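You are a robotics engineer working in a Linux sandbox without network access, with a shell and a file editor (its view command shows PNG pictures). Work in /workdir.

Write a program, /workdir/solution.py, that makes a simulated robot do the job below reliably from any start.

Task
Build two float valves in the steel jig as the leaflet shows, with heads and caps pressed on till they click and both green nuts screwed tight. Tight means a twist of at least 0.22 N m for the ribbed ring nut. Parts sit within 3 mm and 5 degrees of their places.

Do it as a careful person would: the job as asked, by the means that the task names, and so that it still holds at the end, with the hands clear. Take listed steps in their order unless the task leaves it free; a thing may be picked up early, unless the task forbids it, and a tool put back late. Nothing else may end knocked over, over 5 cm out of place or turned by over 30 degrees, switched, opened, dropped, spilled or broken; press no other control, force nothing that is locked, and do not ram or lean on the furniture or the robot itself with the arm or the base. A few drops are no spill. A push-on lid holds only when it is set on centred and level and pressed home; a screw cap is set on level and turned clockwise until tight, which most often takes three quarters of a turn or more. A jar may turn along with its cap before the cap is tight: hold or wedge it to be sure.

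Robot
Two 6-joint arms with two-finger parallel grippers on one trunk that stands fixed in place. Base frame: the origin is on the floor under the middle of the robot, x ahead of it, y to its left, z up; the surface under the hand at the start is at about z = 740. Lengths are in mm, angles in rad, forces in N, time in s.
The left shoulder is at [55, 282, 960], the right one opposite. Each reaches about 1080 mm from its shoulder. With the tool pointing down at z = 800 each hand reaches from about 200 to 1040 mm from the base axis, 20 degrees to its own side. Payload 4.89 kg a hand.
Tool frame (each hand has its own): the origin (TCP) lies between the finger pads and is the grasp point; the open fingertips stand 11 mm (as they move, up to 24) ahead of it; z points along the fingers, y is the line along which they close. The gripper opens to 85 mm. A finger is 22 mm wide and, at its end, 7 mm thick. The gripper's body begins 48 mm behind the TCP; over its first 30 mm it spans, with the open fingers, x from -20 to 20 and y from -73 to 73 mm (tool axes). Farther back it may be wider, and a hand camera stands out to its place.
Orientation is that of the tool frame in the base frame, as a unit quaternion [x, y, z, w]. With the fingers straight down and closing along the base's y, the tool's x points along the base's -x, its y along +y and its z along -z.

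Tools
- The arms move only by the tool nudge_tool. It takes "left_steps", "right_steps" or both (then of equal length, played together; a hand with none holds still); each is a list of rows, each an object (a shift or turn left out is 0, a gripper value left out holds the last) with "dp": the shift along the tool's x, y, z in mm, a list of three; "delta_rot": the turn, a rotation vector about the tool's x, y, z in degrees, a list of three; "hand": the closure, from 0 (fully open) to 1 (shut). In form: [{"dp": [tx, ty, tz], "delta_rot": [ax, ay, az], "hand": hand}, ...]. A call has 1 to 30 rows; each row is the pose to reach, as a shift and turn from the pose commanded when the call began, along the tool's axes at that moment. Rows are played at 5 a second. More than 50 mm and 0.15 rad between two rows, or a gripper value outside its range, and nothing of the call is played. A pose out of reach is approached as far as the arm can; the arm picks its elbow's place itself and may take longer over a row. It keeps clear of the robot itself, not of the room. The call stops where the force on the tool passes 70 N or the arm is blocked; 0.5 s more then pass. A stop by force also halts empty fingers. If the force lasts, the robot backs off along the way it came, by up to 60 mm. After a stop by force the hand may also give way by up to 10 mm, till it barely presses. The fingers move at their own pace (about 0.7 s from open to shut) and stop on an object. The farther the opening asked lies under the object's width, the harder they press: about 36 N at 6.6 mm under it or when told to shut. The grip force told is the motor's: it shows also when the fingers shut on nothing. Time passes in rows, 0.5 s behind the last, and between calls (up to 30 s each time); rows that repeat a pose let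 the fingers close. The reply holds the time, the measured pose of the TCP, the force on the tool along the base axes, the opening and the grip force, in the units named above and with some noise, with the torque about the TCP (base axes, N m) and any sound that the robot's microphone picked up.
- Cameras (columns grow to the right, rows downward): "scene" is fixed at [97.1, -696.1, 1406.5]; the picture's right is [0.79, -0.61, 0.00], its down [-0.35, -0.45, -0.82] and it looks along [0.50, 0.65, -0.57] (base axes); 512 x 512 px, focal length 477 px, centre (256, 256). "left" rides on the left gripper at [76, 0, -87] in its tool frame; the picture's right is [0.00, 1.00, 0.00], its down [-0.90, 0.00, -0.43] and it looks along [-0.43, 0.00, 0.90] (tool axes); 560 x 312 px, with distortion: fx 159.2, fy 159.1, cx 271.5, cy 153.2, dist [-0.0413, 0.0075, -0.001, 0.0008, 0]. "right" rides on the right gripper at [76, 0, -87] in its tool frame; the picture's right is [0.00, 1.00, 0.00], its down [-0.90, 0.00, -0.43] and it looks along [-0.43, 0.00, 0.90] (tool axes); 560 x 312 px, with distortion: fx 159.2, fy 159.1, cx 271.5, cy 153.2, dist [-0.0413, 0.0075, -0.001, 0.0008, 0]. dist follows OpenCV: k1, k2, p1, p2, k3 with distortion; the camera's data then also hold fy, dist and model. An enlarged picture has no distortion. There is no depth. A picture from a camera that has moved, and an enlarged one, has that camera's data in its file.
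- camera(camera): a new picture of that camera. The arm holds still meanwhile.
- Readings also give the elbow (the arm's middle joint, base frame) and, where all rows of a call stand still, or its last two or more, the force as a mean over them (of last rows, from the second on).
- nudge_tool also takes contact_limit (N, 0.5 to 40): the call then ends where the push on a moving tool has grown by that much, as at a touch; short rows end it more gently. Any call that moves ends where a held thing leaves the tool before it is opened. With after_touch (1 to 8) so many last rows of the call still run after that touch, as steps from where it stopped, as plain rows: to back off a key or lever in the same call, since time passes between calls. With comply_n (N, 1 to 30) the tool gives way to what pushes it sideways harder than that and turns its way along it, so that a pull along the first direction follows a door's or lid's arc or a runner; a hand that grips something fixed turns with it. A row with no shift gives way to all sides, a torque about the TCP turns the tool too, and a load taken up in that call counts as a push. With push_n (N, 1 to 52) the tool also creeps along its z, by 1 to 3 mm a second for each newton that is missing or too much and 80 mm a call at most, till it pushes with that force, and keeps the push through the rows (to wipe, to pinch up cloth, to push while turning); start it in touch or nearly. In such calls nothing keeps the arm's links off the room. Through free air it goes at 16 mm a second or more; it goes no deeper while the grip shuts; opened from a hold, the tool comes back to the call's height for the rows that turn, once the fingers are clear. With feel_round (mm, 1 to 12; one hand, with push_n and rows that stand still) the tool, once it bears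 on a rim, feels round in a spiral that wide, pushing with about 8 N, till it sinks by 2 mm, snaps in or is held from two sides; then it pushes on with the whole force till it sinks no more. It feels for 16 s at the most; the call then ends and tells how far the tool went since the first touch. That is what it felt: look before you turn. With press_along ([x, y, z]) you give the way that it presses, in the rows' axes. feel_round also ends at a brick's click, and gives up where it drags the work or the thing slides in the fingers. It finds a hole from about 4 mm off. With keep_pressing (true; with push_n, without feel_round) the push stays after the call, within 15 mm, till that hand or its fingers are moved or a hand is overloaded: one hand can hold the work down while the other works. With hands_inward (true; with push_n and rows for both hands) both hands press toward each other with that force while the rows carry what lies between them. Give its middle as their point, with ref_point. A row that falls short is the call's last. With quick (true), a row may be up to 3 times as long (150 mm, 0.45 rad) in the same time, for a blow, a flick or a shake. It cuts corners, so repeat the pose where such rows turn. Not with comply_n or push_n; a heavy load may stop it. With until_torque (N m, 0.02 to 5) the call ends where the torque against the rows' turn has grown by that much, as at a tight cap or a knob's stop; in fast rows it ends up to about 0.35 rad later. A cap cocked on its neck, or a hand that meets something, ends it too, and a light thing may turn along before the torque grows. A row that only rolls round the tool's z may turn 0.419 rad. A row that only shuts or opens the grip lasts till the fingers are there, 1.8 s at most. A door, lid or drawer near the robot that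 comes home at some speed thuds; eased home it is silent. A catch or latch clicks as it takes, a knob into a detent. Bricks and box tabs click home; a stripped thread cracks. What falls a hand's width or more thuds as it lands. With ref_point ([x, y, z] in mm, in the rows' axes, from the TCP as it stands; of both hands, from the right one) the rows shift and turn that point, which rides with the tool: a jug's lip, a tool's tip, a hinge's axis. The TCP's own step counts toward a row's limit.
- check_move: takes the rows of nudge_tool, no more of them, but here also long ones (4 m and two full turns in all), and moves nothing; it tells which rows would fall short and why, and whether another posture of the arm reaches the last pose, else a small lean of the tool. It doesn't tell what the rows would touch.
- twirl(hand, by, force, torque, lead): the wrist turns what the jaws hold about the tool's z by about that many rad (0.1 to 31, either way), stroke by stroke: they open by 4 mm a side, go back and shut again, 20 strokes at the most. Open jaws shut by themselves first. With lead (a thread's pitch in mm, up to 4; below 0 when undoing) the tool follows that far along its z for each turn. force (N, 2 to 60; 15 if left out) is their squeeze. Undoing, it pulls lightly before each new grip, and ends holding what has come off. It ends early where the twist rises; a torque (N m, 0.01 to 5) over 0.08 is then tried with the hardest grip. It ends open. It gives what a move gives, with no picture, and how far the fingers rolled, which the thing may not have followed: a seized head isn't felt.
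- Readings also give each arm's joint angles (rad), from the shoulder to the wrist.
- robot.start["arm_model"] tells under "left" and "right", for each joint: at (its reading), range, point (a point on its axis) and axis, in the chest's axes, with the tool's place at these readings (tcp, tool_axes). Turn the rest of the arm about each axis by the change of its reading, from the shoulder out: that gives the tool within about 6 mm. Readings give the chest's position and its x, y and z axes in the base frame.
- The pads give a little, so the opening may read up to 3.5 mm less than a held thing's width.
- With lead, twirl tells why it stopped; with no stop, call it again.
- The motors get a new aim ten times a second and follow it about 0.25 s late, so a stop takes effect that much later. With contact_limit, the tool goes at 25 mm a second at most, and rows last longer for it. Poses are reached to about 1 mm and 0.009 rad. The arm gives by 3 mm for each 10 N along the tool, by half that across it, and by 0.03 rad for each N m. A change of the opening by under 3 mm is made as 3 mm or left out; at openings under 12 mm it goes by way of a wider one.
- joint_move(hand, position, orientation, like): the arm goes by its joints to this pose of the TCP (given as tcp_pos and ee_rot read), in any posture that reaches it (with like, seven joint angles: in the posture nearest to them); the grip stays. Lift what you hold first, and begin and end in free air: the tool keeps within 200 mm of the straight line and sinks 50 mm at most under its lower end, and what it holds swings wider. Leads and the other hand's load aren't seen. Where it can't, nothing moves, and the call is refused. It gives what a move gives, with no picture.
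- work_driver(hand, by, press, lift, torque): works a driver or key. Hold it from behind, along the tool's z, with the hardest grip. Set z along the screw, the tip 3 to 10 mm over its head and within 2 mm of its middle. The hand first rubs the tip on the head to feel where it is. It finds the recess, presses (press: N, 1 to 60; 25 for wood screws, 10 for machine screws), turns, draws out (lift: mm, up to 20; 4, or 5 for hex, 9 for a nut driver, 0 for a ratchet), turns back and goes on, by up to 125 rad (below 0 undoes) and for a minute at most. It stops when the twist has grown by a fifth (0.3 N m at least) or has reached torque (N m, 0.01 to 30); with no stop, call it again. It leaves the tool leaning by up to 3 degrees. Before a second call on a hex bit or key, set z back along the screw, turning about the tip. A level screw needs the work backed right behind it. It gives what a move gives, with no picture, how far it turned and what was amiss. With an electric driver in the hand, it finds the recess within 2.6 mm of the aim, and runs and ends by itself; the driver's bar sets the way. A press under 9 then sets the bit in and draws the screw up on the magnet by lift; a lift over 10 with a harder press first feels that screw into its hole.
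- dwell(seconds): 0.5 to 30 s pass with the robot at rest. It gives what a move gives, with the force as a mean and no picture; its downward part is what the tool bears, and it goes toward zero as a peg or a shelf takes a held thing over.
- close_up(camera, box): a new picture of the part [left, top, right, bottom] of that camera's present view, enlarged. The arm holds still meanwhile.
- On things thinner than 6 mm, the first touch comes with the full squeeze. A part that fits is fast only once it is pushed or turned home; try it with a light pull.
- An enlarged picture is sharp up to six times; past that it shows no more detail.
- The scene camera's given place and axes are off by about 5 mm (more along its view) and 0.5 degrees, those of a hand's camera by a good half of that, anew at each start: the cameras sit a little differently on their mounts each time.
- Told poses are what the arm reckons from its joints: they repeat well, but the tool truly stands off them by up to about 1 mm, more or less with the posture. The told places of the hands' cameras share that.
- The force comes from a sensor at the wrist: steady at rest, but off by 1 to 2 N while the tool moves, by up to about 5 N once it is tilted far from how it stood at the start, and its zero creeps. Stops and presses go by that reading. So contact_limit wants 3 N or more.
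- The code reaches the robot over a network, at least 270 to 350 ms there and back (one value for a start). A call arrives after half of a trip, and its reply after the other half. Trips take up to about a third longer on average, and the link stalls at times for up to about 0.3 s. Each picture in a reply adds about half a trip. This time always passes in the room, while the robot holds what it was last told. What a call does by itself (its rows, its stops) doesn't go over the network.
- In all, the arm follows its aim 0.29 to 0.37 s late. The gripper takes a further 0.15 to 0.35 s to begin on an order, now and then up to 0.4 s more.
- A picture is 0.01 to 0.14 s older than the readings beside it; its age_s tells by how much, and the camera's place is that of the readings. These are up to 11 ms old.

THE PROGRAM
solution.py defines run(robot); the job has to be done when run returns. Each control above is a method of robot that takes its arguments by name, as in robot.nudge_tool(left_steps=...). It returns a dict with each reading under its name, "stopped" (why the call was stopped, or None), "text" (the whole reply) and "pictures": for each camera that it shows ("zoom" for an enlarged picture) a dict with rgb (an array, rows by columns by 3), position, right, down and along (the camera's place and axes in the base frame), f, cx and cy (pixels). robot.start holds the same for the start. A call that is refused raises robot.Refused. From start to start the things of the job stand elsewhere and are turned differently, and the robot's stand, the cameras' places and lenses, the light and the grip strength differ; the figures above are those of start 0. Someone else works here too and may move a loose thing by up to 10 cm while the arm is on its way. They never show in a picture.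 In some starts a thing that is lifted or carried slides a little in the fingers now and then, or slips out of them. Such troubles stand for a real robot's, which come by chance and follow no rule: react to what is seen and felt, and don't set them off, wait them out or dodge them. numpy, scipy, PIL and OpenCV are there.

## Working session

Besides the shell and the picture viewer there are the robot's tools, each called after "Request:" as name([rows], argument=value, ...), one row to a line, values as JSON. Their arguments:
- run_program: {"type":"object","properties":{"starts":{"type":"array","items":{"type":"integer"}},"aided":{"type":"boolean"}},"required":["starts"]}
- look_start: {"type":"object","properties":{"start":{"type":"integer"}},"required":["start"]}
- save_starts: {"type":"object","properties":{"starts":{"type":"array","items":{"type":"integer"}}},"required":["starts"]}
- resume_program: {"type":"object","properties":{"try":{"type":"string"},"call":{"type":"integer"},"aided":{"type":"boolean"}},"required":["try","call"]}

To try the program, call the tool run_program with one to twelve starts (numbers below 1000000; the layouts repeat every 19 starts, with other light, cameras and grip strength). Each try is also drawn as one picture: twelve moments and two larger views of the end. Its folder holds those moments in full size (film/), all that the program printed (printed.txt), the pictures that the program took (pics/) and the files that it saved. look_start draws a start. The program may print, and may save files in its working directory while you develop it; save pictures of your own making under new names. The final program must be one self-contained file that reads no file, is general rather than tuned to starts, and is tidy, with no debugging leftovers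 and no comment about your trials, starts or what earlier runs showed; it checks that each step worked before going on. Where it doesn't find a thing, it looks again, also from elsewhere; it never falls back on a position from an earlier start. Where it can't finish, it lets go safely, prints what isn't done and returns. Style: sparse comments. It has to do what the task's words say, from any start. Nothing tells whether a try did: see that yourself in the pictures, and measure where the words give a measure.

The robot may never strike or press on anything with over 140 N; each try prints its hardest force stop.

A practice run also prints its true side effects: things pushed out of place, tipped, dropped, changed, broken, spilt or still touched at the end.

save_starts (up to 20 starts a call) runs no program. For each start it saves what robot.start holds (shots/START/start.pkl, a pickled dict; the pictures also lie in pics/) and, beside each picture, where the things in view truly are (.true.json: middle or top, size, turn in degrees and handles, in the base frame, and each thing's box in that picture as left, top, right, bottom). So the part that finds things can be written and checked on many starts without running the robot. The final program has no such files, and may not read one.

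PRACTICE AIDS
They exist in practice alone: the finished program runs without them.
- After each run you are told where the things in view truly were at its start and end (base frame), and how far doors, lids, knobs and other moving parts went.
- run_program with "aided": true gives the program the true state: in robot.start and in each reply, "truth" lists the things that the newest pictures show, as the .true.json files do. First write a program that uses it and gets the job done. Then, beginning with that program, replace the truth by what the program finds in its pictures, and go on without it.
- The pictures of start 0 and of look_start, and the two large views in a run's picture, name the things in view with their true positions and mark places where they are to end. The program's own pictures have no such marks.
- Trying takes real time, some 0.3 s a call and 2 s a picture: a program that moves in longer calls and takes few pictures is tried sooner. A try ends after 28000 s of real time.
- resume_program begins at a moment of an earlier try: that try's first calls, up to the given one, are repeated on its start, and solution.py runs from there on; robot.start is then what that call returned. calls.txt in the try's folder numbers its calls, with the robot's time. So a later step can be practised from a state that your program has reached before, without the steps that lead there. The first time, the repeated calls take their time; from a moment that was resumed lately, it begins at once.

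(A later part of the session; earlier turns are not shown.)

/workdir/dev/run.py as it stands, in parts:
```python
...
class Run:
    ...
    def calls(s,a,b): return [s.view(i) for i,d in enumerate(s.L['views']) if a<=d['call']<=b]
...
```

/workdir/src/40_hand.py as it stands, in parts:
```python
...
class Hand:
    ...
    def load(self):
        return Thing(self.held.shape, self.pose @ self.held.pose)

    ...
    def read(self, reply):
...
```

Request:
run_program(starts=[143,144,145,146,147,148,149,150,151,152,153,154])

```text
start 143: the program ran to its end; ended at 1905 s after 1214 calls; force stops 0; side effects: none; picture: runs/065_start143/film.png
truly, at the start (base frame, mm): riser tube middle [891.0, 329.0, 757.0], turned -88.0 degrees; height collar middle [604.0, 226.0, 758.0], turned -132.0 degrees; float guard middle [718.0, 238.0, 764.0], turned -90.0 degrees; ring float middle [771.0, 152.0, 769.0], turned 93.0 degrees; inlet filter middle [653.0, 102.0, 762.0], turned -2.0 degrees; rubber diaphragm middle [544.0, 364.0, 752.0], turned 55.0 degrees; pilot insert middle [545.0, 266.0, 759.0], turned -90.0 degrees; riser tube middle [701.0, -199.0, 831.0], turned -49.0 degrees; height collar middle [630.0, -310.0, 758.0], turned -90.0 degrees; float guard middle [493.0, -394.0, 763.0], turned -104.0 degrees; ring float middle [771.0, -439.0, 769.0], turned 41.0 degrees; inlet filter middle [572.0, -399.0, 768.0], turned -90.0 degrees; rubber diaphragm middle [513.0, -195.0, 753.0], turned 103.0 degrees; pilot insert middle [545.0, -284.0, 759.0], turned -90.0 degrees; spout head middle [582.0, 114.0, 762.0], turned -107.0 degrees; ribbed ring nut middle [626.0, 341.0, 754.0], turned -124.0 degrees
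truly, at the end (base frame, mm): riser tube middle [610.0, 20.0, 842.0], turned -150.0 degrees; height collar middle [611.0, 20.0, 818.0], turned -127.0 degrees; float guard middle [611.0, 20.0, 848.0], turned -95.0 degrees; ring float middle [611.0, 21.0, 859.0], turned 95.0 degrees; inlet filter middle [610.0, 21.0, 917.0], turned -14.0 degrees; rubber diaphragm middle [611.0, 19.0, 959.0], turned -32.0 degrees; pilot insert middle [611.0, 20.0, 970.0], turned -99.0 degrees; riser tube middle [610.0, -100.0, 842.0], turned -26.0 degrees; height collar middle [610.0, -101.0, 818.0], turned -120.0 degrees; float guard middle [610.0, -100.0, 848.0], turned -102.0 degrees; ring float middle [610.0, -100.0, 859.0], turned 46.0 degrees; inlet filter middle [610.0, -99.0, 917.0], turned -98.0 degrees; rubber diaphragm middle [610.0, -101.0, 959.0], turned 104.0 degrees; pilot insert middle [610.0, -100.0, 970.0], turned -107.0 degrees; spout head middle [610.0, 13.0, 935.0], turned -90.0 degrees; ribbed ring nut middle [611.0, 20.0, 960.0], turned -137.0 degrees
The left valve has all its parts.
The right valve has all its parts.

start 144: the program ran to its end; ended at 2022 s after 1227 calls; force stops 0; side effects: none; picture: runs/065_start144/film.png
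truly, at the start (base frame, mm): riser tube middle [781.0, 371.0, 833.0], turned -91.0 degrees; height collar middle [706.0, 269.0, 758.0], turned 4.0 degrees; float guard middle [779.0, 286.0, 764.0], turned -91.0 degrees; ring float middle [775.0, 189.0, 771.0], turned 144.0 degrees; inlet filter middle [621.0, 201.0, 770.0], turned 43.0 degrees; rubber diaphragm middle [507.0, 293.0, 747.0], turned -167.0 degrees; pilot insert middle [607.0, 318.0, 759.0], turned -91.0 degrees; riser tube middle [940.0, -176.0, 757.0], turned -83.0 degrees; height collar middle [704.0, -252.0, 758.0], turned 20.0 degrees; float guard middle [786.0, -265.0, 764.0], turned -82.0 degrees; ring float middle [768.0, -350.0, 771.0], turned -90.0 degrees; inlet filter middle [574.0, -255.0, 768.0], turned -76.0 degrees; rubber diaphragm middle [608.0, -141.0, 753.0], turned -178.0 degrees; pilot insert middle [579.0, -205.0, 759.0], turned -163.0 degrees; spout head middle [689.0, 206.0, 772.0], turned -91.0 degrees; ribbed ring nut middle [679.0, 375.0, 754.0], turned 37.0 degrees
truly, at the end (base frame, mm): riser tube middle [660.0, 70.0, 842.0], turned -28.0 degrees; height collar middle [660.0, 70.0, 818.0], turned -29.0 degrees; float guard middle [659.0, 70.0, 848.0], turned -86.0 degrees; ring float middle [660.0, 70.0, 859.0], turned 153.0 degrees; inlet filter middle [660.0, 69.0, 917.0], turned 29.0 degrees; rubber diaphragm middle [659.0, 70.0, 959.0], turned -165.0 degrees; pilot insert middle [660.0, 70.0, 970.0], turned -78.0 degrees; riser tube middle [660.0, -50.0, 842.0], turned -94.0 degrees; height collar middle [661.0, -49.0, 818.0], turned 50.0 degrees; float guard middle [661.0, -50.0, 848.0], turned -94.0 degrees; ring float middle [660.0, -50.0, 859.0], turned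 -94.0 degrees; inlet filter middle [660.0, -50.0, 917.0], turned -77.0 degrees; rubber diaphragm middle [659.0, -50.0, 959.0], turned 133.0 degrees; pilot insert middle [660.0, -50.0, 970.0], turned 117.0 degrees; spout head middle [660.0, 63.0, 935.0], turned -90.0 degrees; ribbed ring nut middle [659.0, 69.0, 960.0], turned 28.0 degrees
The left valve has all its parts.
The right valve has all its parts.

start 145: the program ran to its end; ended at 1964 s after 1244 calls; force stops 0; side effects: none; picture: runs/065_start145/film.png
truly, at the start (base frame, mm): riser tube middle [681.0, 321.0, 831.0], turned 127.0 degrees; height collar middle [630.0, 240.0, 758.0], turned -90.0 degrees; float guard middle [718.0, 238.0, 764.0], turned -90.0 degrees; ring float middle [755.0, 106.0, 769.0], turned 157.0 degrees; inlet filter middle [570.0, 150.0, 768.0], turned 129.0 degrees; rubber diaphragm middle [495.0, 337.0, 752.0], turned -120.0 degrees; pilot insert middle [545.0, 266.0, 759.0], turned -90.0 degrees; riser tube middle [747.0, -173.0, 825.0], turned -148.0 degrees; height collar middle [630.0, -310.0, 758.0], turned -90.0 degrees; float guard middle [736.0, -301.0, 764.0], turned -176.0 degrees; ring float middle [738.0, -422.0, 771.0], turned 38.0 degrees; inlet filter middle [575.0, -479.0, 748.0], turned 17.0 degrees; rubber diaphragm middle [543.0, -186.0, 752.0], turned -176.0 degrees; pilot insert middle [545.0, -284.0, 759.0], turned -90.0 degrees; spout head middle [630.0, 156.0, 772.0], turned -90.0 degrees; ribbed ring nut middle [497.0, 165.0, 754.0], turned -66.0 degrees
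truly, at the end (base frame, mm): riser tube middle [610.0, 20.0, 842.0], turned 150.0 degrees; height collar middle [610.0, 19.0, 818.0], turned -54.0 degrees; float guard middle [610.0, 20.0, 848.0], turned -93.0 degrees; ring float middle [609.0, 19.0, 859.0], turned 157.0 degrees; inlet filter middle [610.0, 20.0, 917.0], turned 113.0 degrees; rubber diaphragm middle [609.0, 19.0, 959.0], turned -124.0 degrees; pilot insert middle [609.0, 19.0, 970.0], turned -72.0 degrees; riser tube middle [610.0, -100.0, 842.0], turned -149.0 degrees; height collar middle [610.0, -100.0, 818.0], turned -124.0 degrees; float guard middle [609.0, -100.0, 848.0], turned -173.0 degrees; ring float middle [609.0, -100.0, 859.0], turned 35.0 degrees; rubber diaphragm middle [610.0, -99.0, 959.0], turned 136.0 degrees; pilot insert middle [611.0, -99.0, 969.0], turned -90.0 degrees; spout head middle [610.0, 12.0, 935.0], turned -90.0 degrees; ribbed ring nut middle [610.0, 19.0, 960.0], turned -72.0 degrees; dust cap middle [609.0, 19.0, 979.0], turned -90.0 degrees
The left valve has all its parts.
The right valve has all its parts.

start 146: the program ran to its end; ended at 1815 s after 1158 calls; force stops 0; side effects: none; picture: runs/065_start146/film.png
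truly, at the start (base frame, mm): riser tube middle [806.0, 358.0, 831.0], turned -142.0 degrees; height collar middle [696.0, 260.0, 758.0], turned 84.0 degrees; float guard middle [864.0, 235.0, 764.0], turned 162.0 degrees; ring float middle [821.0, 96.0, 769.0], turned 72.0 degrees; inlet filter middle [791.0, 224.0, 768.0], turned -6.0 degrees; rubber diaphragm middle [583.0, 292.0, 747.0], turned 111.0 degrees; pilot insert middle [645.0, 266.0, 759.0], turned -90.0 degrees; riser tube middle [824.0, -192.0, 831.0], turned 48.0 degrees; height collar middle [740.0, -292.0, 758.0], turned -175.0 degrees; float guard middle [842.0, -304.0, 764.0], turned -122.0 degrees; ring float middle [806.0, -407.0, 771.0], turned 10.0 degrees; inlet filter middle [602.0, -274.0, 768.0], turned -5.0 degrees; rubber diaphragm middle [627.0, -213.0, 759.0], turned -89.0 degrees; pilot insert middle [653.0, -274.0, 759.0], turned -25.0 degrees; spout head middle [730.0, 156.0, 772.0], turned -90.0 degrees; ribbed ring nut middle [705.0, 335.0, 754.0], turned 131.0 degrees
truly, at the end (base frame, mm): riser tube middle [710.0, 20.0, 842.0], turned -92.0 degrees; height collar middle [710.0, 20.0, 818.0], turned 80.0 degrees; float guard middle [710.0, 20.0, 848.0], turned 165.0 degrees; ring float middle [709.0, 19.0, 859.0], turned 73.0 degrees; inlet filter middle [710.0, 20.0, 917.0], turned -10.0 degrees; rubber diaphragm middle [710.0, 20.0, 959.0], turned 108.0 degrees; pilot insert middle [710.0, 19.0, 970.0], turned -90.0 degrees; riser tube middle [710.0, -100.0, 842.0], turned 94.0 degrees; height collar middle [710.0, -100.0, 818.0], turned -165.0 degrees; float guard middle [710.0, -100.0, 848.0], turned -117.0 degrees; ring float middle [710.0, -100.0, 859.0],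 turned 18.0 degrees; inlet filter middle [709.0, -100.0, 917.0], turned -6.0 degrees; rubber diaphragm middle [711.0, -100.0, 959.0], turned -90.0 degrees; pilot insert middle [710.0, -101.0, 970.0], turned -23.0 degrees; spout head middle [710.0, 12.0, 935.0], turned -90.0 degrees; ribbed ring nut middle [710.0, 19.0, 960.0], turned 126.0 degrees
The left valve has all its parts.
The right valve has all its parts.

start 147: the program ran to its end; ended at 1762 s after 1153 calls; force stops 0; side effects: none; picture: runs/065_start147/film.png
truly, at the start (base frame, mm): riser tube middle [747.0, 357.0, 831.0], turned -88.0 degrees; height collar middle [659.0, 193.0, 758.0], turned -99.0 degrees; float guard middle [745.0, 266.0, 764.0], turned 95.0 degrees; ring float middle [742.0, 173.0, 771.0], turned 54.0 degrees; inlet filter middle [524.0, 115.0, 768.0], turned -97.0 degrees; rubber diaphragm middle [569.0, 362.0, 753.0], turned -114.0 degrees; pilot insert middle [553.0, 268.0, 759.0], turned -87.0 degrees; riser tube middle [718.0, -227.0, 833.0], turned -90.0 degrees; height collar middle [630.0, -310.0, 758.0], turned -90.0 degrees; float guard middle [718.0, -312.0, 764.0], turned -90.0 degrees; ring float middle [711.0, -384.0, 771.0], turned -2.0 degrees; inlet filter middle [740.0, -183.0, 762.0], turned -179.0 degrees; rubber diaphragm middle [545.0, -222.0, 759.0], turned -90.0 degrees; pilot insert middle [572.0, -306.0, 759.0], turned 34.0 degrees; spout head middle [646.0, 133.0, 763.0], turned 178.0 degrees; ribbed ring nut middle [630.0, 346.0, 754.0], turned 97.0 degrees
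truly, at the end (base frame, mm): riser tube middle [610.0, 20.0, 842.0], turned -86.0 degrees; height collar middle [610.0, 20.0, 818.0], turned -141.0 degrees; float guard middle [610.0, 19.0, 848.0], turned 107.0 degrees; ring float middle [610.0, 19.0, 859.0], turned 52.0 degrees; inlet filter middle [610.0, 19.0, 917.0], turned -94.0 degrees; rubber diaphragm middle [610.0, 20.0, 959.0], turned -146.0 degrees; pilot insert middle [610.0, 20.0, 970.0], turned -89.0 degrees; riser tube middle [610.0, -100.0, 842.0], turned -90.0 degrees; height collar middle [610.0, -100.0, 818.0], turned -54.0 degrees; float guard middle [610.0, -100.0, 848.0], turned -121.0 degrees; ring float middle [611.0, -100.0, 859.0], turned -2.0 degrees; inlet filter middle [611.0, -100.0, 917.0], turned 163.0 degrees; rubber diaphragm middle [610.0, -101.0, 959.0], turned -90.0 degrees; pilot insert middle [611.0, -100.0, 970.0], turned 34.0 degrees; spout head middle [610.0, 13.0, 935.0], turned -91.0 degrees; ribbed ring nut middle [611.0, 21.0, 960.0], turned 85.0 degrees
The left valve has all its parts.
The right valve has all its parts.

start 148: the program ran to its end; ended at 2035 s after 1306 calls; force stops 0; side effects: none; picture: runs/065_start148/film.png
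truly, at the start (base frame, mm): riser tube middle [718.0, 273.0, 833.0], turned -90.0 degrees; height collar middle [628.0, 211.0, 758.0], turned 166.0 degrees; float guard middle [754.0, 191.0, 764.0], turned 126.0 degrees; ring float middle [718.0, 100.0, 771.0], turned -90.0 degrees; inlet filter middle [586.0, 86.0, 768.0], turned 36.0 degrees; rubber diaphragm middle [564.0, 313.0, 753.0], turned -118.0 degrees; pilot insert middle [571.0, 239.0, 759.0], turned 178.0 degrees; riser tube middle [719.0, -269.0, 833.0], turned -88.0 degrees; height collar middle [634.0, -355.0, 758.0], turned -88.0 degrees; float guard middle [523.0, -487.0, 764.0], turned 27.0 degrees; ring float middle [777.0, -439.0, 769.0], turned 59.0 degrees; inlet filter middle [492.0, -295.0, 762.0], turned 52.0 degrees; rubber diaphragm middle [546.0, -270.0, 759.0], turned -88.0 degrees; pilot insert middle [548.0, -332.0, 759.0], turned -88.0 degrees; spout head middle [647.0, 85.0, 765.0], turned 174.0 degrees; ribbed ring nut middle [630.0, 270.0, 754.0], turned -90.0 degrees
truly, at the end (base frame, mm): riser tube middle [610.0, -30.0, 842.0], turned -93.0 degrees; height collar middle [611.0, -30.0, 818.0], turned 124.0 degrees; float guard middle [611.0, -30.0, 848.0], turned 125.0 degrees; ring float middle [610.0, -29.0, 859.0], turned -91.0 degrees; inlet filter middle [610.0, -30.0, 917.0], turned 42.0 degrees; rubber diaphragm middle [611.0, -31.0, 959.0], turned -16.0 degrees; pilot insert middle [610.0, -31.0, 970.0], turned 176.0 degrees; riser tube middle [610.0, -150.0, 842.0], turned -30.0 degrees; height collar middle [609.0, -150.0, 818.0], turned -53.0 degrees; float guard middle [609.0, -149.0, 848.0], turned 26.0 degrees; ring float middle [609.0, -150.0, 859.0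], turned 63.0 degrees; inlet filter middle [610.0, -150.0, 917.0], turned 52.0 degrees; rubber diaphragm middle [610.0, -150.0, 959.0], turned -105.0 degrees; pilot insert middle [610.0, -150.0, 970.0], turned -89.0 degrees; spout head middle [610.0, -37.0, 935.0], turned -90.0 degrees; ribbed ring nut middle [610.0, -30.0, 960.0], turned -99.0 degrees
The left valve has all its parts.
The right valve has all its parts.

start 149: the program ran to its end; ended at 1838 s after 1178 calls; force stops 0; side effects: none; picture: runs/065_start149/film.png
truly, at the start (base frame, mm): riser tube middle [803.0, 290.0, 831.0], turned 53.0 degrees; height collar middle [696.0, 160.0, 758.0], turned 90.0 degrees; float guard middle [723.0, 223.0, 764.0], turned 82.0 degrees; ring float middle [803.0, 88.0, 771.0], turned 2.0 degrees; inlet filter middle [594.0, 70.0, 768.0], turned 120.0 degrees; rubber diaphragm middle [509.0, 148.0, 747.0], turned 63.0 degrees; pilot insert middle [644.0, 213.0, 759.0], turned -102.0 degrees; riser tube middle [611.0, -477.0, 831.0], turned 131.0 degrees; height collar middle [680.0, -360.0, 758.0], turned -90.0 degrees; float guard middle [782.0, -350.0, 764.0], turned 32.0 degrees; ring float middle [796.0, -455.0, 771.0], turned 137.0 degrees; inlet filter middle [518.0, -308.0, 748.0], turned -112.0 degrees; rubber diaphragm middle [543.0, -462.0, 751.0], turned -104.0 degrees; pilot insert middle [595.0, -334.0, 759.0], turned -90.0 degrees; spout head middle [665.0, 78.0, 763.0], turned 140.0 degrees; ribbed ring nut middle [685.0, 312.0, 754.0], turned 40.0 degrees
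truly, at the end (base frame, mm): riser tube middle [660.0, -30.0, 842.0], turned 87.0 degrees; height collar middle [660.0, -30.0, 818.0], turned 83.0 degrees; float guard middle [660.0, -30.0, 848.0], turned 84.0 degrees; ring float middle [660.0, -30.0, 859.0], turned 3.0 degrees; inlet filter middle [661.0, -30.0, 917.0], turned 39.0 degrees; rubber diaphragm middle [660.0, -30.0, 959.0], turned 68.0 degrees; pilot insert middle [660.0, -30.0, 970.0], turned -101.0 degrees; riser tube middle [660.0, -150.0, 842.0], turned 149.0 degrees; height collar middle [660.0, -150.0, 818.0], turned -123.0 degrees; float guard middle [661.0, -150.0, 848.0], turned 45.0 degrees; ring float middle [661.0, -151.0, 859.0], turned 141.0 degrees; inlet filter middle [661.0, -150.0, 917.0], turned 107.0 degrees; pilot insert middle [661.0, -151.0, 970.0], turned -98.0 degrees; spout head middle [660.0, -37.0, 935.0], turned -89.0 degrees; ribbed ring nut middle [661.0, -30.0, 960.0], turned -55.0 degrees; dust cap middle [661.0, -30.0, 979.0], turned 40.0 degrees
The left valve has all its parts.
The right valve has all its parts.

start 150: the program ran to its end; ended at 1816 s after 1163 calls; force stops 0; side effects: none; picture: runs/065_start150/film.png
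truly, at the start (base frame, mm): riser tube middle [798.0, 543.0, 757.0], turned -178.0 degrees; height collar middle [691.0, 263.0, 758.0], turned -100.0 degrees; float guard middle [800.0, 310.0, 764.0], turned -53.0 degrees; ring float middle [778.0, 168.0, 771.0], turned -142.0 degrees; inlet filter middle [618.0, 175.0, 768.0], turned -101.0 degrees; rubber diaphragm middle [577.0, 412.0, 753.0], turned 59.0 degrees; pilot insert middle [668.0, 319.0, 759.0], turned 80.0 degrees; riser tube middle [813.0, -91.0, 757.0], turned -173.0 degrees; height collar middle [680.0, -260.0, 758.0], turned -90.0 degrees; float guard middle [797.0, -253.0, 764.0], turned -86.0 degrees; ring float middle [822.0, -372.0, 769.0], turned -42.0 degrees; inlet filter middle [615.0, -133.0, 762.0], turned -73.0 degrees; rubber diaphragm middle [618.0, -388.0, 753.0], turned 167.0 degrees; pilot insert middle [595.0, -234.0, 759.0], turned -90.0 degrees; spout head middle [692.0, 190.0, 765.0], turned 51.0 degrees; ribbed ring nut middle [670.0, 408.0, 754.0], turned 71.0 degrees
truly, at the end (base frame, mm): riser tube middle [660.0, -50.0, 842.0], turned 32.0 degrees; height collar middle [660.0, 70.0, 818.0], turned -144.0 degrees; float guard middle [660.0, 70.0, 848.0], turned -50.0 degrees; ring float middle [660.0, 71.0, 859.0], turned -143.0 degrees; inlet filter middle [661.0, 70.0, 917.0], turned -67.0 degrees; rubber diaphragm middle [661.0, 69.0, 959.0], turned 77.0 degrees; pilot insert middle [661.0, 69.0, 969.0], turned 81.0 degrees; riser tube middle [660.0, 70.0, 842.0], turned 146.0 degrees; height collar middle [660.0, -50.0, 818.0], turned -127.0 degrees; float guard middle [660.0, -50.0, 848.0], turned -88.0 degrees; ring float middle [660.0, -50.0, 859.0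], turned -45.0 degrees; inlet filter middle [661.0, -51.0, 917.0], turned -89.0 degrees; rubber diaphragm middle [660.0, -51.0, 959.0], turned -176.0 degrees; pilot insert middle [661.0, -51.0, 969.0], turned -95.0 degrees; spout head middle [660.0, 63.0, 935.0], turned -90.0 degrees; ribbed ring nut middle [661.0, 69.0, 960.0], turned 62.0 degrees
The left valve has all its parts.
The right valve has all its parts.

start 151: the program ran to its end; ended at 1737 s after 1088 calls; force stops 0; side effects: none; picture: runs/065_start151/film.png
truly, at the start (base frame, mm): riser tube middle [787.0, 449.0, 757.0], turned 8.0 degrees; height collar middle [680.0, 190.0, 758.0], turned -90.0 degrees; float guard middle [816.0, 201.0, 763.0], turned -68.0 degrees; ring float middle [761.0, 113.0, 771.0], turned -162.0 degrees; inlet filter middle [729.0, 244.0, 768.0], turned 174.0 degrees; rubber diaphragm middle [512.0, 254.0, 747.0], turned -6.0 degrees; pilot insert middle [595.0, 216.0, 759.0], turned -90.0 degrees; riser tube middle [778.0, -276.0, 833.0], turned -89.0 degrees; height collar middle [691.0, -360.0, 758.0], turned -89.0 degrees; float guard middle [779.0, -361.0, 764.0], turned -89.0 degrees; ring float middle [799.0, -503.0, 769.0], turned 31.0 degrees; inlet filter middle [803.0, -425.0, 768.0], turned -154.0 degrees; rubber diaphragm middle [605.0, -273.0, 759.0], turned -89.0 degrees; pilot insert middle [606.0, -335.0, 759.0], turned -89.0 degrees; spout head middle [680.0, 106.0, 772.0], turned -90.0 degrees; ribbed ring nut middle [648.0, 284.0, 754.0], turned 135.0 degrees
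truly, at the end (base frame, mm): riser tube middle [660.0, -30.0, 842.0], turned -150.0 degrees; height collar middle [659.0, -30.0, 818.0], turned -125.0 degrees; float guard middle [659.0, -30.0, 848.0], turned -68.0 degrees; ring float middle [659.0, -29.0, 859.0], turned -165.0 degrees; inlet filter middle [660.0, -30.0, 917.0], turned 167.0 degrees; rubber diaphragm middle [660.0, -30.0, 959.0], turned -5.0 degrees; pilot insert middle [660.0, -31.0, 969.0], turned -90.0 degrees; riser tube middle [660.0, -151.0, 842.0], turned -90.0 degrees; height collar middle [661.0, -151.0, 818.0], turned -126.0 degrees; float guard middle [661.0, -151.0, 848.0], turned -88.0 degrees; ring float middle [660.0, -151.0, 859.0], turned 34.0 degrees; inlet filter middle [660.0, -151.0, 917.0], turned -155.0 degrees; rubber diaphragm middle [660.0, -151.0, 959.0], turned -88.0 degrees; pilot insert middle [660.0, -150.0, 970.0], turned -92.0 degrees; spout head middle [660.0, -37.0, 935.0], turned -90.0 degrees; ribbed ring nut middle [661.0, -31.0, 960.0], turned 122.0 degrees
The left valve has all its parts.
The right valve has all its parts.

start 152: the program ran to its end; ended at 1761 s after 1121 calls; force stops 0; side effects: none; picture: runs/065_start152/film.png
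truly, at the start (base frame, mm): riser tube middle [718.0, 323.0, 833.0], turned -90.0 degrees; height collar middle [610.0, 253.0, 758.0], turned -67.0 degrees; float guard middle [718.0, 238.0, 764.0], turned -90.0 degrees; ring float middle [718.0, 150.0, 771.0], turned -90.0 degrees; inlet filter middle [507.0, 111.0, 768.0], turned 148.0 degrees; rubber diaphragm middle [562.0, 351.0, 753.0], turned -36.0 degrees; pilot insert middle [545.0, 266.0, 759.0], turned -90.0 degrees; riser tube middle [747.0, -244.0, 831.0], turned -41.0 degrees; height collar middle [648.0, -301.0, 758.0], turned -90.0 degrees; float guard middle [718.0, -312.0, 764.0], turned -90.0 degrees; ring float middle [750.0, -385.0, 771.0], turned 115.0 degrees; inlet filter middle [503.0, -280.0, 768.0], turned 92.0 degrees; rubber diaphragm middle [497.0, -219.0, 753.0], turned -171.0 degrees; pilot insert middle [545.0, -284.0, 759.0], turned -90.0 degrees; spout head middle [630.0, 156.0, 772.0], turned -90.0 degrees; ribbed ring nut middle [630.0, 320.0, 754.0], turned -90.0 degrees
truly, at the end (base frame, mm): riser tube middle [610.0, 20.0, 842.0], turned -89.0 degrees; height collar middle [610.0, 20.0, 818.0], turned -79.0 degrees; float guard middle [610.0, 20.0, 848.0], turned -93.0 degrees; ring float middle [610.0, 20.0, 859.0], turned -88.0 degrees; inlet filter middle [610.0, 20.0, 917.0], turned 146.0 degrees; rubber diaphragm middle [610.0, 19.0, 959.0], turned -91.0 degrees; pilot insert middle [610.0, 19.0, 969.0], turned -100.0 degrees; riser tube middle [610.0, -100.0, 842.0], turned -33.0 degrees; height collar middle [610.0, -100.0, 818.0], turned -98.0 degrees; float guard middle [610.0, -100.0, 848.0], turned -83.0 degrees; ring float middle [610.0, -100.0, 859.0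], turned 127.0 degrees; inlet filter middle [610.0, -100.0, 917.0], turned 93.0 degrees; rubber diaphragm middle [611.0, -100.0, 959.0], turned -167.0 degrees; pilot insert middle [611.0, -101.0, 969.0], turned -86.0 degrees; spout head middle [610.0, 13.0, 935.0], turned -90.0 degrees; ribbed ring nut middle [610.0, 19.0, 960.0], turned -109.0 degrees
The left valve has all its parts.
The right valve has all its parts.

start 153: the program ran to its end; ended at 1789 s after 1180 calls; force stops 0; side effects: none; picture: runs/065_start153/film.png
truly, at the start (base frame, mm): riser tube middle [767.0, 437.0, 757.0], turned -179.0 degrees; height collar middle [646.0, 179.0, 758.0], turned 97.0 degrees; float guard middle [768.0, 188.0, 764.0], turned -90.0 degrees; ring float middle [766.0, 67.0, 771.0], turned -52.0 degrees; inlet filter middle [632.0, 64.0, 768.0], turned -7.0 degrees; rubber diaphragm middle [604.0, 355.0, 747.0], turned 160.0 degrees; pilot insert middle [595.0, 216.0, 759.0], turned -90.0 degrees; riser tube middle [778.0, -243.0, 831.0], turned 75.0 degrees; height collar middle [679.0, -355.0, 758.0], turned -92.0 degrees; float guard middle [796.0, -338.0, 764.0], turned 6.0 degrees; ring float middle [790.0, -472.0, 771.0], turned 101.0 degrees; inlet filter middle [669.0, -525.0, 748.0], turned 1.0 degrees; rubber diaphragm middle [607.0, -270.0, 759.0], turned -149.0 degrees; pilot insert middle [620.0, -329.0, 759.0], turned 75.0 degrees; spout head middle [680.0, 106.0, 772.0], turned -90.0 degrees; ribbed ring nut middle [656.0, 284.0, 754.0], turned 132.0 degrees
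truly, at the end (base frame, mm): riser tube middle [660.0, -30.0, 842.0], turned 88.0 degrees; height collar middle [659.0, -30.0, 818.0], turned 110.0 degrees; float guard middle [659.0, -30.0, 848.0], turned -85.0 degrees; ring float middle [660.0, -30.0, 859.0], turned -53.0 degrees; inlet filter middle [661.0, -30.0, 917.0], turned 15.0 degrees; rubber diaphragm middle [659.0, -30.0, 959.0], turned 164.0 degrees; pilot insert middle [659.0, -30.0, 970.0], turned -91.0 degrees; riser tube middle [660.0, -150.0, 842.0], turned 86.0 degrees; height collar middle [659.0, -150.0, 818.0], turned -126.0 degrees; float guard middle [660.0, -151.0, 848.0], turned 16.0 degrees; ring float middle [660.0, -150.0, 859.0], turned 102.0 degrees; inlet filter middle [661.0, -151.0, 917.0], turned 79.0 degrees; rubber diaphragm middle [661.0, -150.0, 959.0], turned -163.0 degrees; pilot insert middle [662.0, -150.0, 970.0], turned 78.0 degrees; spout head middle [660.0, -37.0, 935.0], turned -91.0 degrees; ribbed ring nut middle [660.0, -30.0, 960.0], turned 124.0 degrees
The left valve has all its parts.
The right valve has all its parts.

start 154: the program ran to its end; ended at 2003 s after 1240 calls; force stops 0; side effects: none; picture: runs/065_start154/film.png
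truly, at the start (base frame, mm): riser tube middle [891.0, 341.0, 757.0], turned 89.0 degrees; height collar middle [656.0, 221.0, 758.0], turned 166.0 degrees; float guard middle [718.0, 238.0, 764.0], turned -90.0 degrees; ring float middle [718.0, 150.0, 771.0], turned -90.0 degrees; inlet filter middle [571.0, 158.0, 768.0], turned -22.0 degrees; rubber diaphragm middle [520.0, 343.0, 753.0], turned 101.0 degrees; pilot insert middle [545.0, 266.0, 759.0], turned -90.0 degrees; riser tube middle [750.0, -242.0, 831.0], turned 19.0 degrees; height collar middle [603.0, -314.0, 758.0], turned 19.0 degrees; float guard middle [718.0, -312.0, 764.0], turned -90.0 degrees; ring float middle [735.0, -422.0, 771.0], turned 162.0 degrees; inlet filter middle [461.0, -335.0, 748.0], turned 109.0 degrees; rubber diaphragm middle [489.0, -224.0, 751.0], turned 89.0 degrees; pilot insert middle [577.0, -392.0, 759.0], turned -1.0 degrees; spout head middle [642.0, 361.0, 762.0], turned 116.0 degrees; ribbed ring nut middle [508.0, 103.0, 752.0], turned -178.0 degrees
truly, at the end (base frame, mm): riser tube middle [610.0, 20.0, 842.0], turned 94.0 degrees; height collar middle [610.0, 20.0, 818.0], turned 152.0 degrees; float guard middle [610.0, 20.0, 848.0], turned -86.0 degrees; ring float middle [610.0, 20.0, 859.0], turned -80.0 degrees; inlet filter middle [611.0, 20.0, 917.0], turned -39.0 degrees; rubber diaphragm middle [611.0, 20.0, 959.0], turned 134.0 degrees; pilot insert middle [610.0, 19.0, 969.0], turned -87.0 degrees; riser tube middle [610.0, -100.0, 842.0], turned 26.0 degrees; height collar middle [610.0, -100.0, 818.0], turned 35.0 degrees; float guard middle [610.0, -100.0, 848.0], turned -87.0 degrees; ring float middle [611.0, -100.0, 859.0], turned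 159.0 degrees; inlet filter middle [610.0, -100.0, 917.0], turned -84.0 degrees; rubber diaphragm middle [610.0, -101.0, 959.0], turned 89.0 degrees; pilot insert middle [611.0, -101.0, 969.0], turned 0.0 degrees; spout head middle [610.0, 13.0, 935.0], turned -91.0 degrees; ribbed ring nut middle [611.0, 20.0, 960.0], turned 96.0 degrees
The left valve has all its parts.
The right valve has all its parts.
```

```bash
cd /workdir; python - <<'E'
import glob,os,json
import numpy as np
from PIL import Image,ImageDraw
W,H=300,170
num=lambda f:int(os.path.basename(f).split('_')[0])
M=Image.new('RGB',(W*6,H*8)); eps=[]
for n,s in enumerate(range(143,155)):
    fs=sorted(glob.glob(f'runs/065_start{s}/pics/*_zoom.png'),key=num)
    J=[json.load(open(f[:-4]+'.json')) for f in fs]
    def aim(j):
        p=np.array(j['position']);a=np.array(j['along']);return (p+a*(945-p[2])/a[2])[1]
    ys=np.array([aim(j) for j in J[-24:]]); last=ys[-1]
    R=[f for f,y in zip(fs[-24:],ys) if abs(y-last)<60][-2:]
    L=[f for f,y in zip(fs[-24:],ys) if abs(y-last)>=60][-2:]
    for k,f in enumerate(L+R):
        im=Image.open(f).convert('RGB');im.thumbnail((W,H))
        xy=((n%6)*W,(n//6*4+k)*H)
        M.paste(im,xy);ImageDraw.Draw(M).text((xy[0]+3,xy[1]+3),f'{s} {"LLRR"[k]}',fill='yellow')
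    wide=[i for i,j in enumerate(J) if abs(j['f']-310.3)<0.15 and j['position'][2]>1040]
    g=[]
    for i in wide:
        if g and i-g[-1][-1]<=1: g[-1].append(i)
        else: g.append([i])
    g=[a for a in g if len(a)>=2]
    tw=open(f'runs/065_start{s}/calls.txt').read().count('twirl')
    print(s,'twirls',tw,[(a[0],len(a)) for a in g])
    eps+=[(s,fs,a[0],len(a)) for a in g[1:]]
M.save('/tmp/end_c.png')
W,H=225,135
M=Image.new('RGB',(W*8,H*max(len(eps),1)))
for r,(s,fs,i,n) in enumerate(eps):
    for c,k in enumerate([i-5,i-4,i-3,i-2,i-1,i+2,i+n,i+n+1]):
        im=Image.open(fs[k]).convert('RGB');im.thumbnail((W-3,H-3))
        M.paste(im,(c*W,r*H));ImageDraw.Draw(M).text((c*W+3,r*H+3),f'{s} {num(fs[k])}',fill='yellow')
M.save('/tmp/eps2.png')
E
```

```text
143 twirls 4 [(30, 18), (242, 5)]
144 twirls 4 [(30, 18), (52, 5)]
145 twirls 4 [(30, 18)]
146 twirls 4 [(30, 18)]
147 twirls 4 [(30, 18)]
148 twirls 4 [(30, 18), (57, 24), (181, 5)]
149 twirls 4 [(30, 18)]
150 twirls 4 [(30, 18)]
151 twirls 4 [(30, 18)]
152 twirls 4 [(30, 18)]
153 twirls 4 [(30, 18)]
154 twirls 4 [(30, 18), (75, 5)]
```

View /tmp/end_c.png

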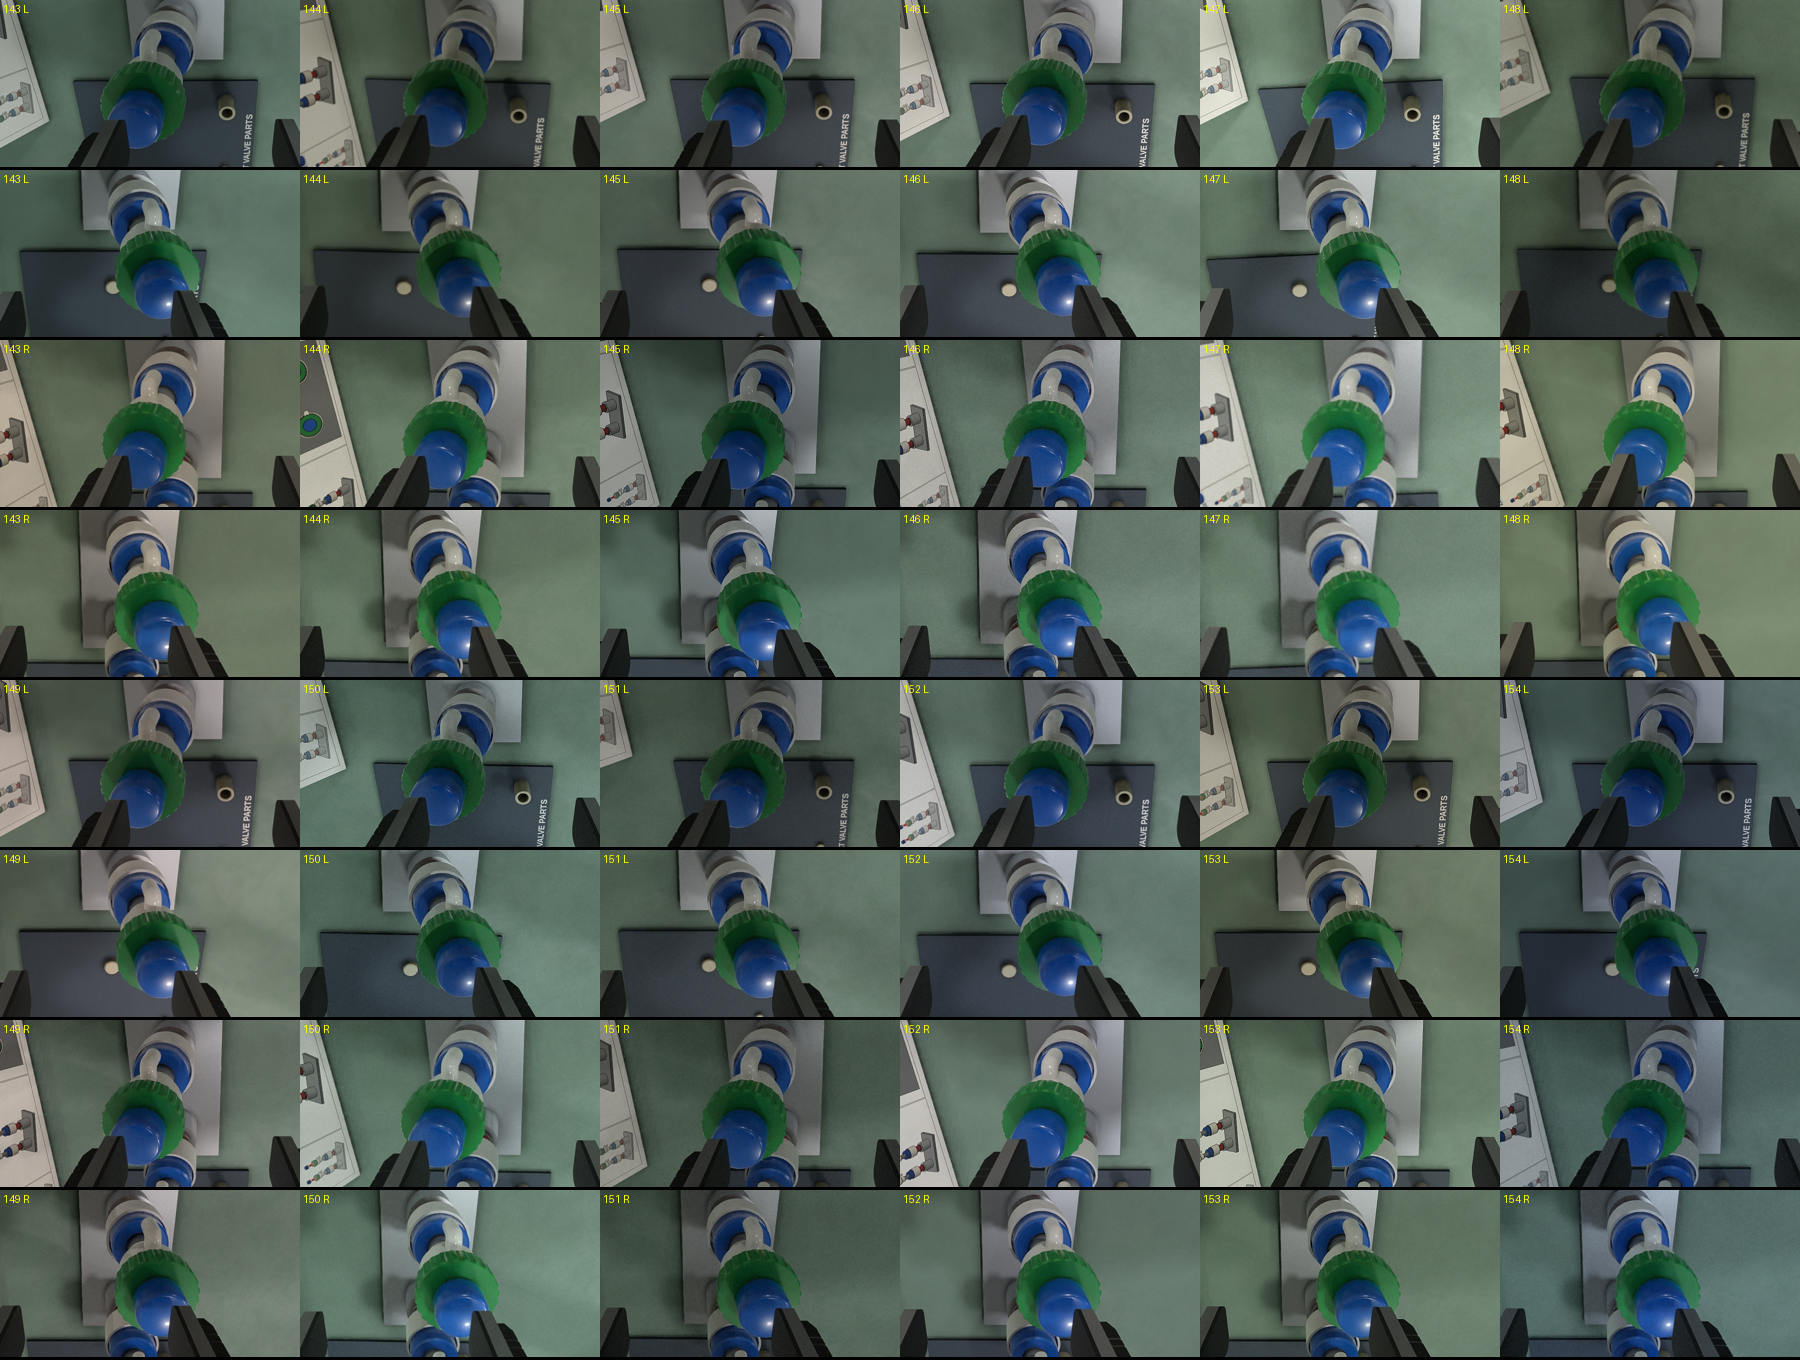

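View /tmp/eps2.png

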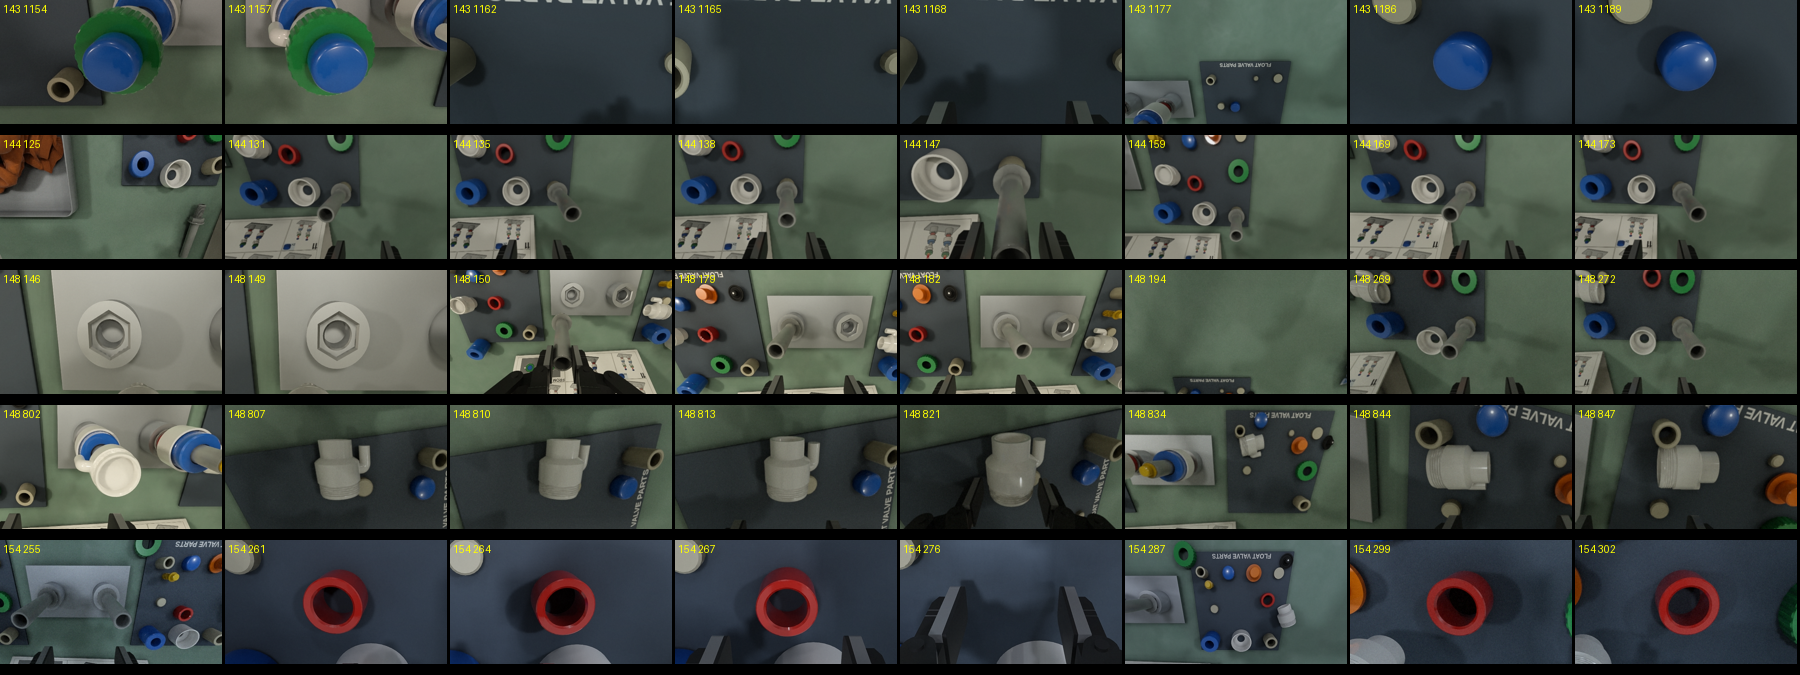

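```bash
cd /workdir && python - <<'E'
for s,i in ((144,52),(148,181),(154,75)):
    L=open(f'runs/065_start{s}/calls.txt').read().splitlines()
    idx=[k for k,l in enumerate(L) if 'close_up' in l]
    print(s,' | '.join(L[idx[i-1]:idx[i]+1]))
E
grep -n "def move" -A22 solution.py | sed -n 1,50p; grep -n "def play" -A22 solution.py; cmp solution.py final_v1.py && echo final; grep -nE "open\(|pickle|truth|start [0-9]" solution.py
```

```text
144 125 188.2 s close_up | 126 190.5 s nudge_tool | 127 192.3 s nudge_tool | 128 192.7 s check_move | 129 194.7 s nudge_tool | 130 195.1 s close_up
148 766 1066.3 s close_up | 767 1068.6 s nudge_tool | 768 1070.6 s nudge_tool | 769 1071.5 s check_move | 770 1073.2 s nudge_tool | 771 1073.6 s check_move | 772 1077.2 s nudge_tool | 773 1077.5 s close_up
154 242 350.3 s close_up | 243 351.9 s nudge_tool | 244 354.0 s nudge_tool | 245 354.4 s check_move | 246 357.2 s nudge_tool | 247 357.6 s close_up
1115:    def move(self, *goals, opening=None, step=45):
1116-        poses = [pose for leg in self.route(goals, step) for pose in leg + leg[-1:]]
1117-        poses += poses[-1:]
1118-        while poses:
1119-            n = next((i for i, pose in enumerate(poses[:30]) if norm(rotvec(self.aim.R.T @ pose.R)) > 2.7), 30)
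1120-            start, part, poses = self.aim, poses[:n], poses[n:]
1121-            stopped = self.play(part, opening)
1122-            pressed = not stopped and norm(self.force) > 14
1123-            if stopped or pressed or norm(self.pose.p - part[-1].p) > 12:
1124-                if pressed:
1125-                    self.play([*part[::-1], start][:5])
1126-                raise Lost(f"the {self.side} arm met something on its way", part[-1].p)
1127-
1128-    def settle(self, goal):
1129-        """Goes to a pose in free air, to within the joints' stiction."""
1130-        for _ in range(4):
1131-            off = goal.inv() @ self.pose
1132-            if norm(off.p[:2]) < 0.45 and abs(off.p[2]) < 0.8 and norm(rotvec(off.R)) < 0.005:
1133-                break
1134-            self.aim = self.pose
1135-            self.move(goal, step=15)
1136-        self.aim = self.pose
1137-
1082:    def play(self, poses, opening=None, **options):
1083-        """Plays rows and tells why they were stopped."""
1084-        stopped = self.read(self.call("nudge_tool", **self.steps(poses, opening), **options))["stopped"]
1085-        self.aim = poses[-1]
1086-        off = self.aim.inv() @ self.pose
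1087-        astray = (norm(off.p) > 7 or norm(rotvec(off.R)) > 0.04) and norm(self.force) < 8
1088-        if stopped or astray or "push_n" in options:
1089-            self.aim = self.pose
1090-        self.check_hold()
1091-        return stopped
1092-
1093-    def route(self, goals, step, step_angle=8):
1094-        """The poses on the way through the goals, leg by leg."""
1095-        legs, at, q = [], self.aim, self.q
1096-        for goal in goals:
1097-            way = self.chain.follow(at, goal, q)
1098-            if way is None:
1099-                raise OutOfReach(f"the {self.side} arm can't reach {goal.p.round()}")
1100-            q, roll = way
1101-            rolls_only = norm(goal.p - at.p) < 1e-6 and angle(at.axis, goal.axis) < 1e-3
1102-            legs.append(between(at, goal, roll, step, 2 * step_angle if rolls_only else step_angle))
1103-            at = goal
1104-        return legs
final
```

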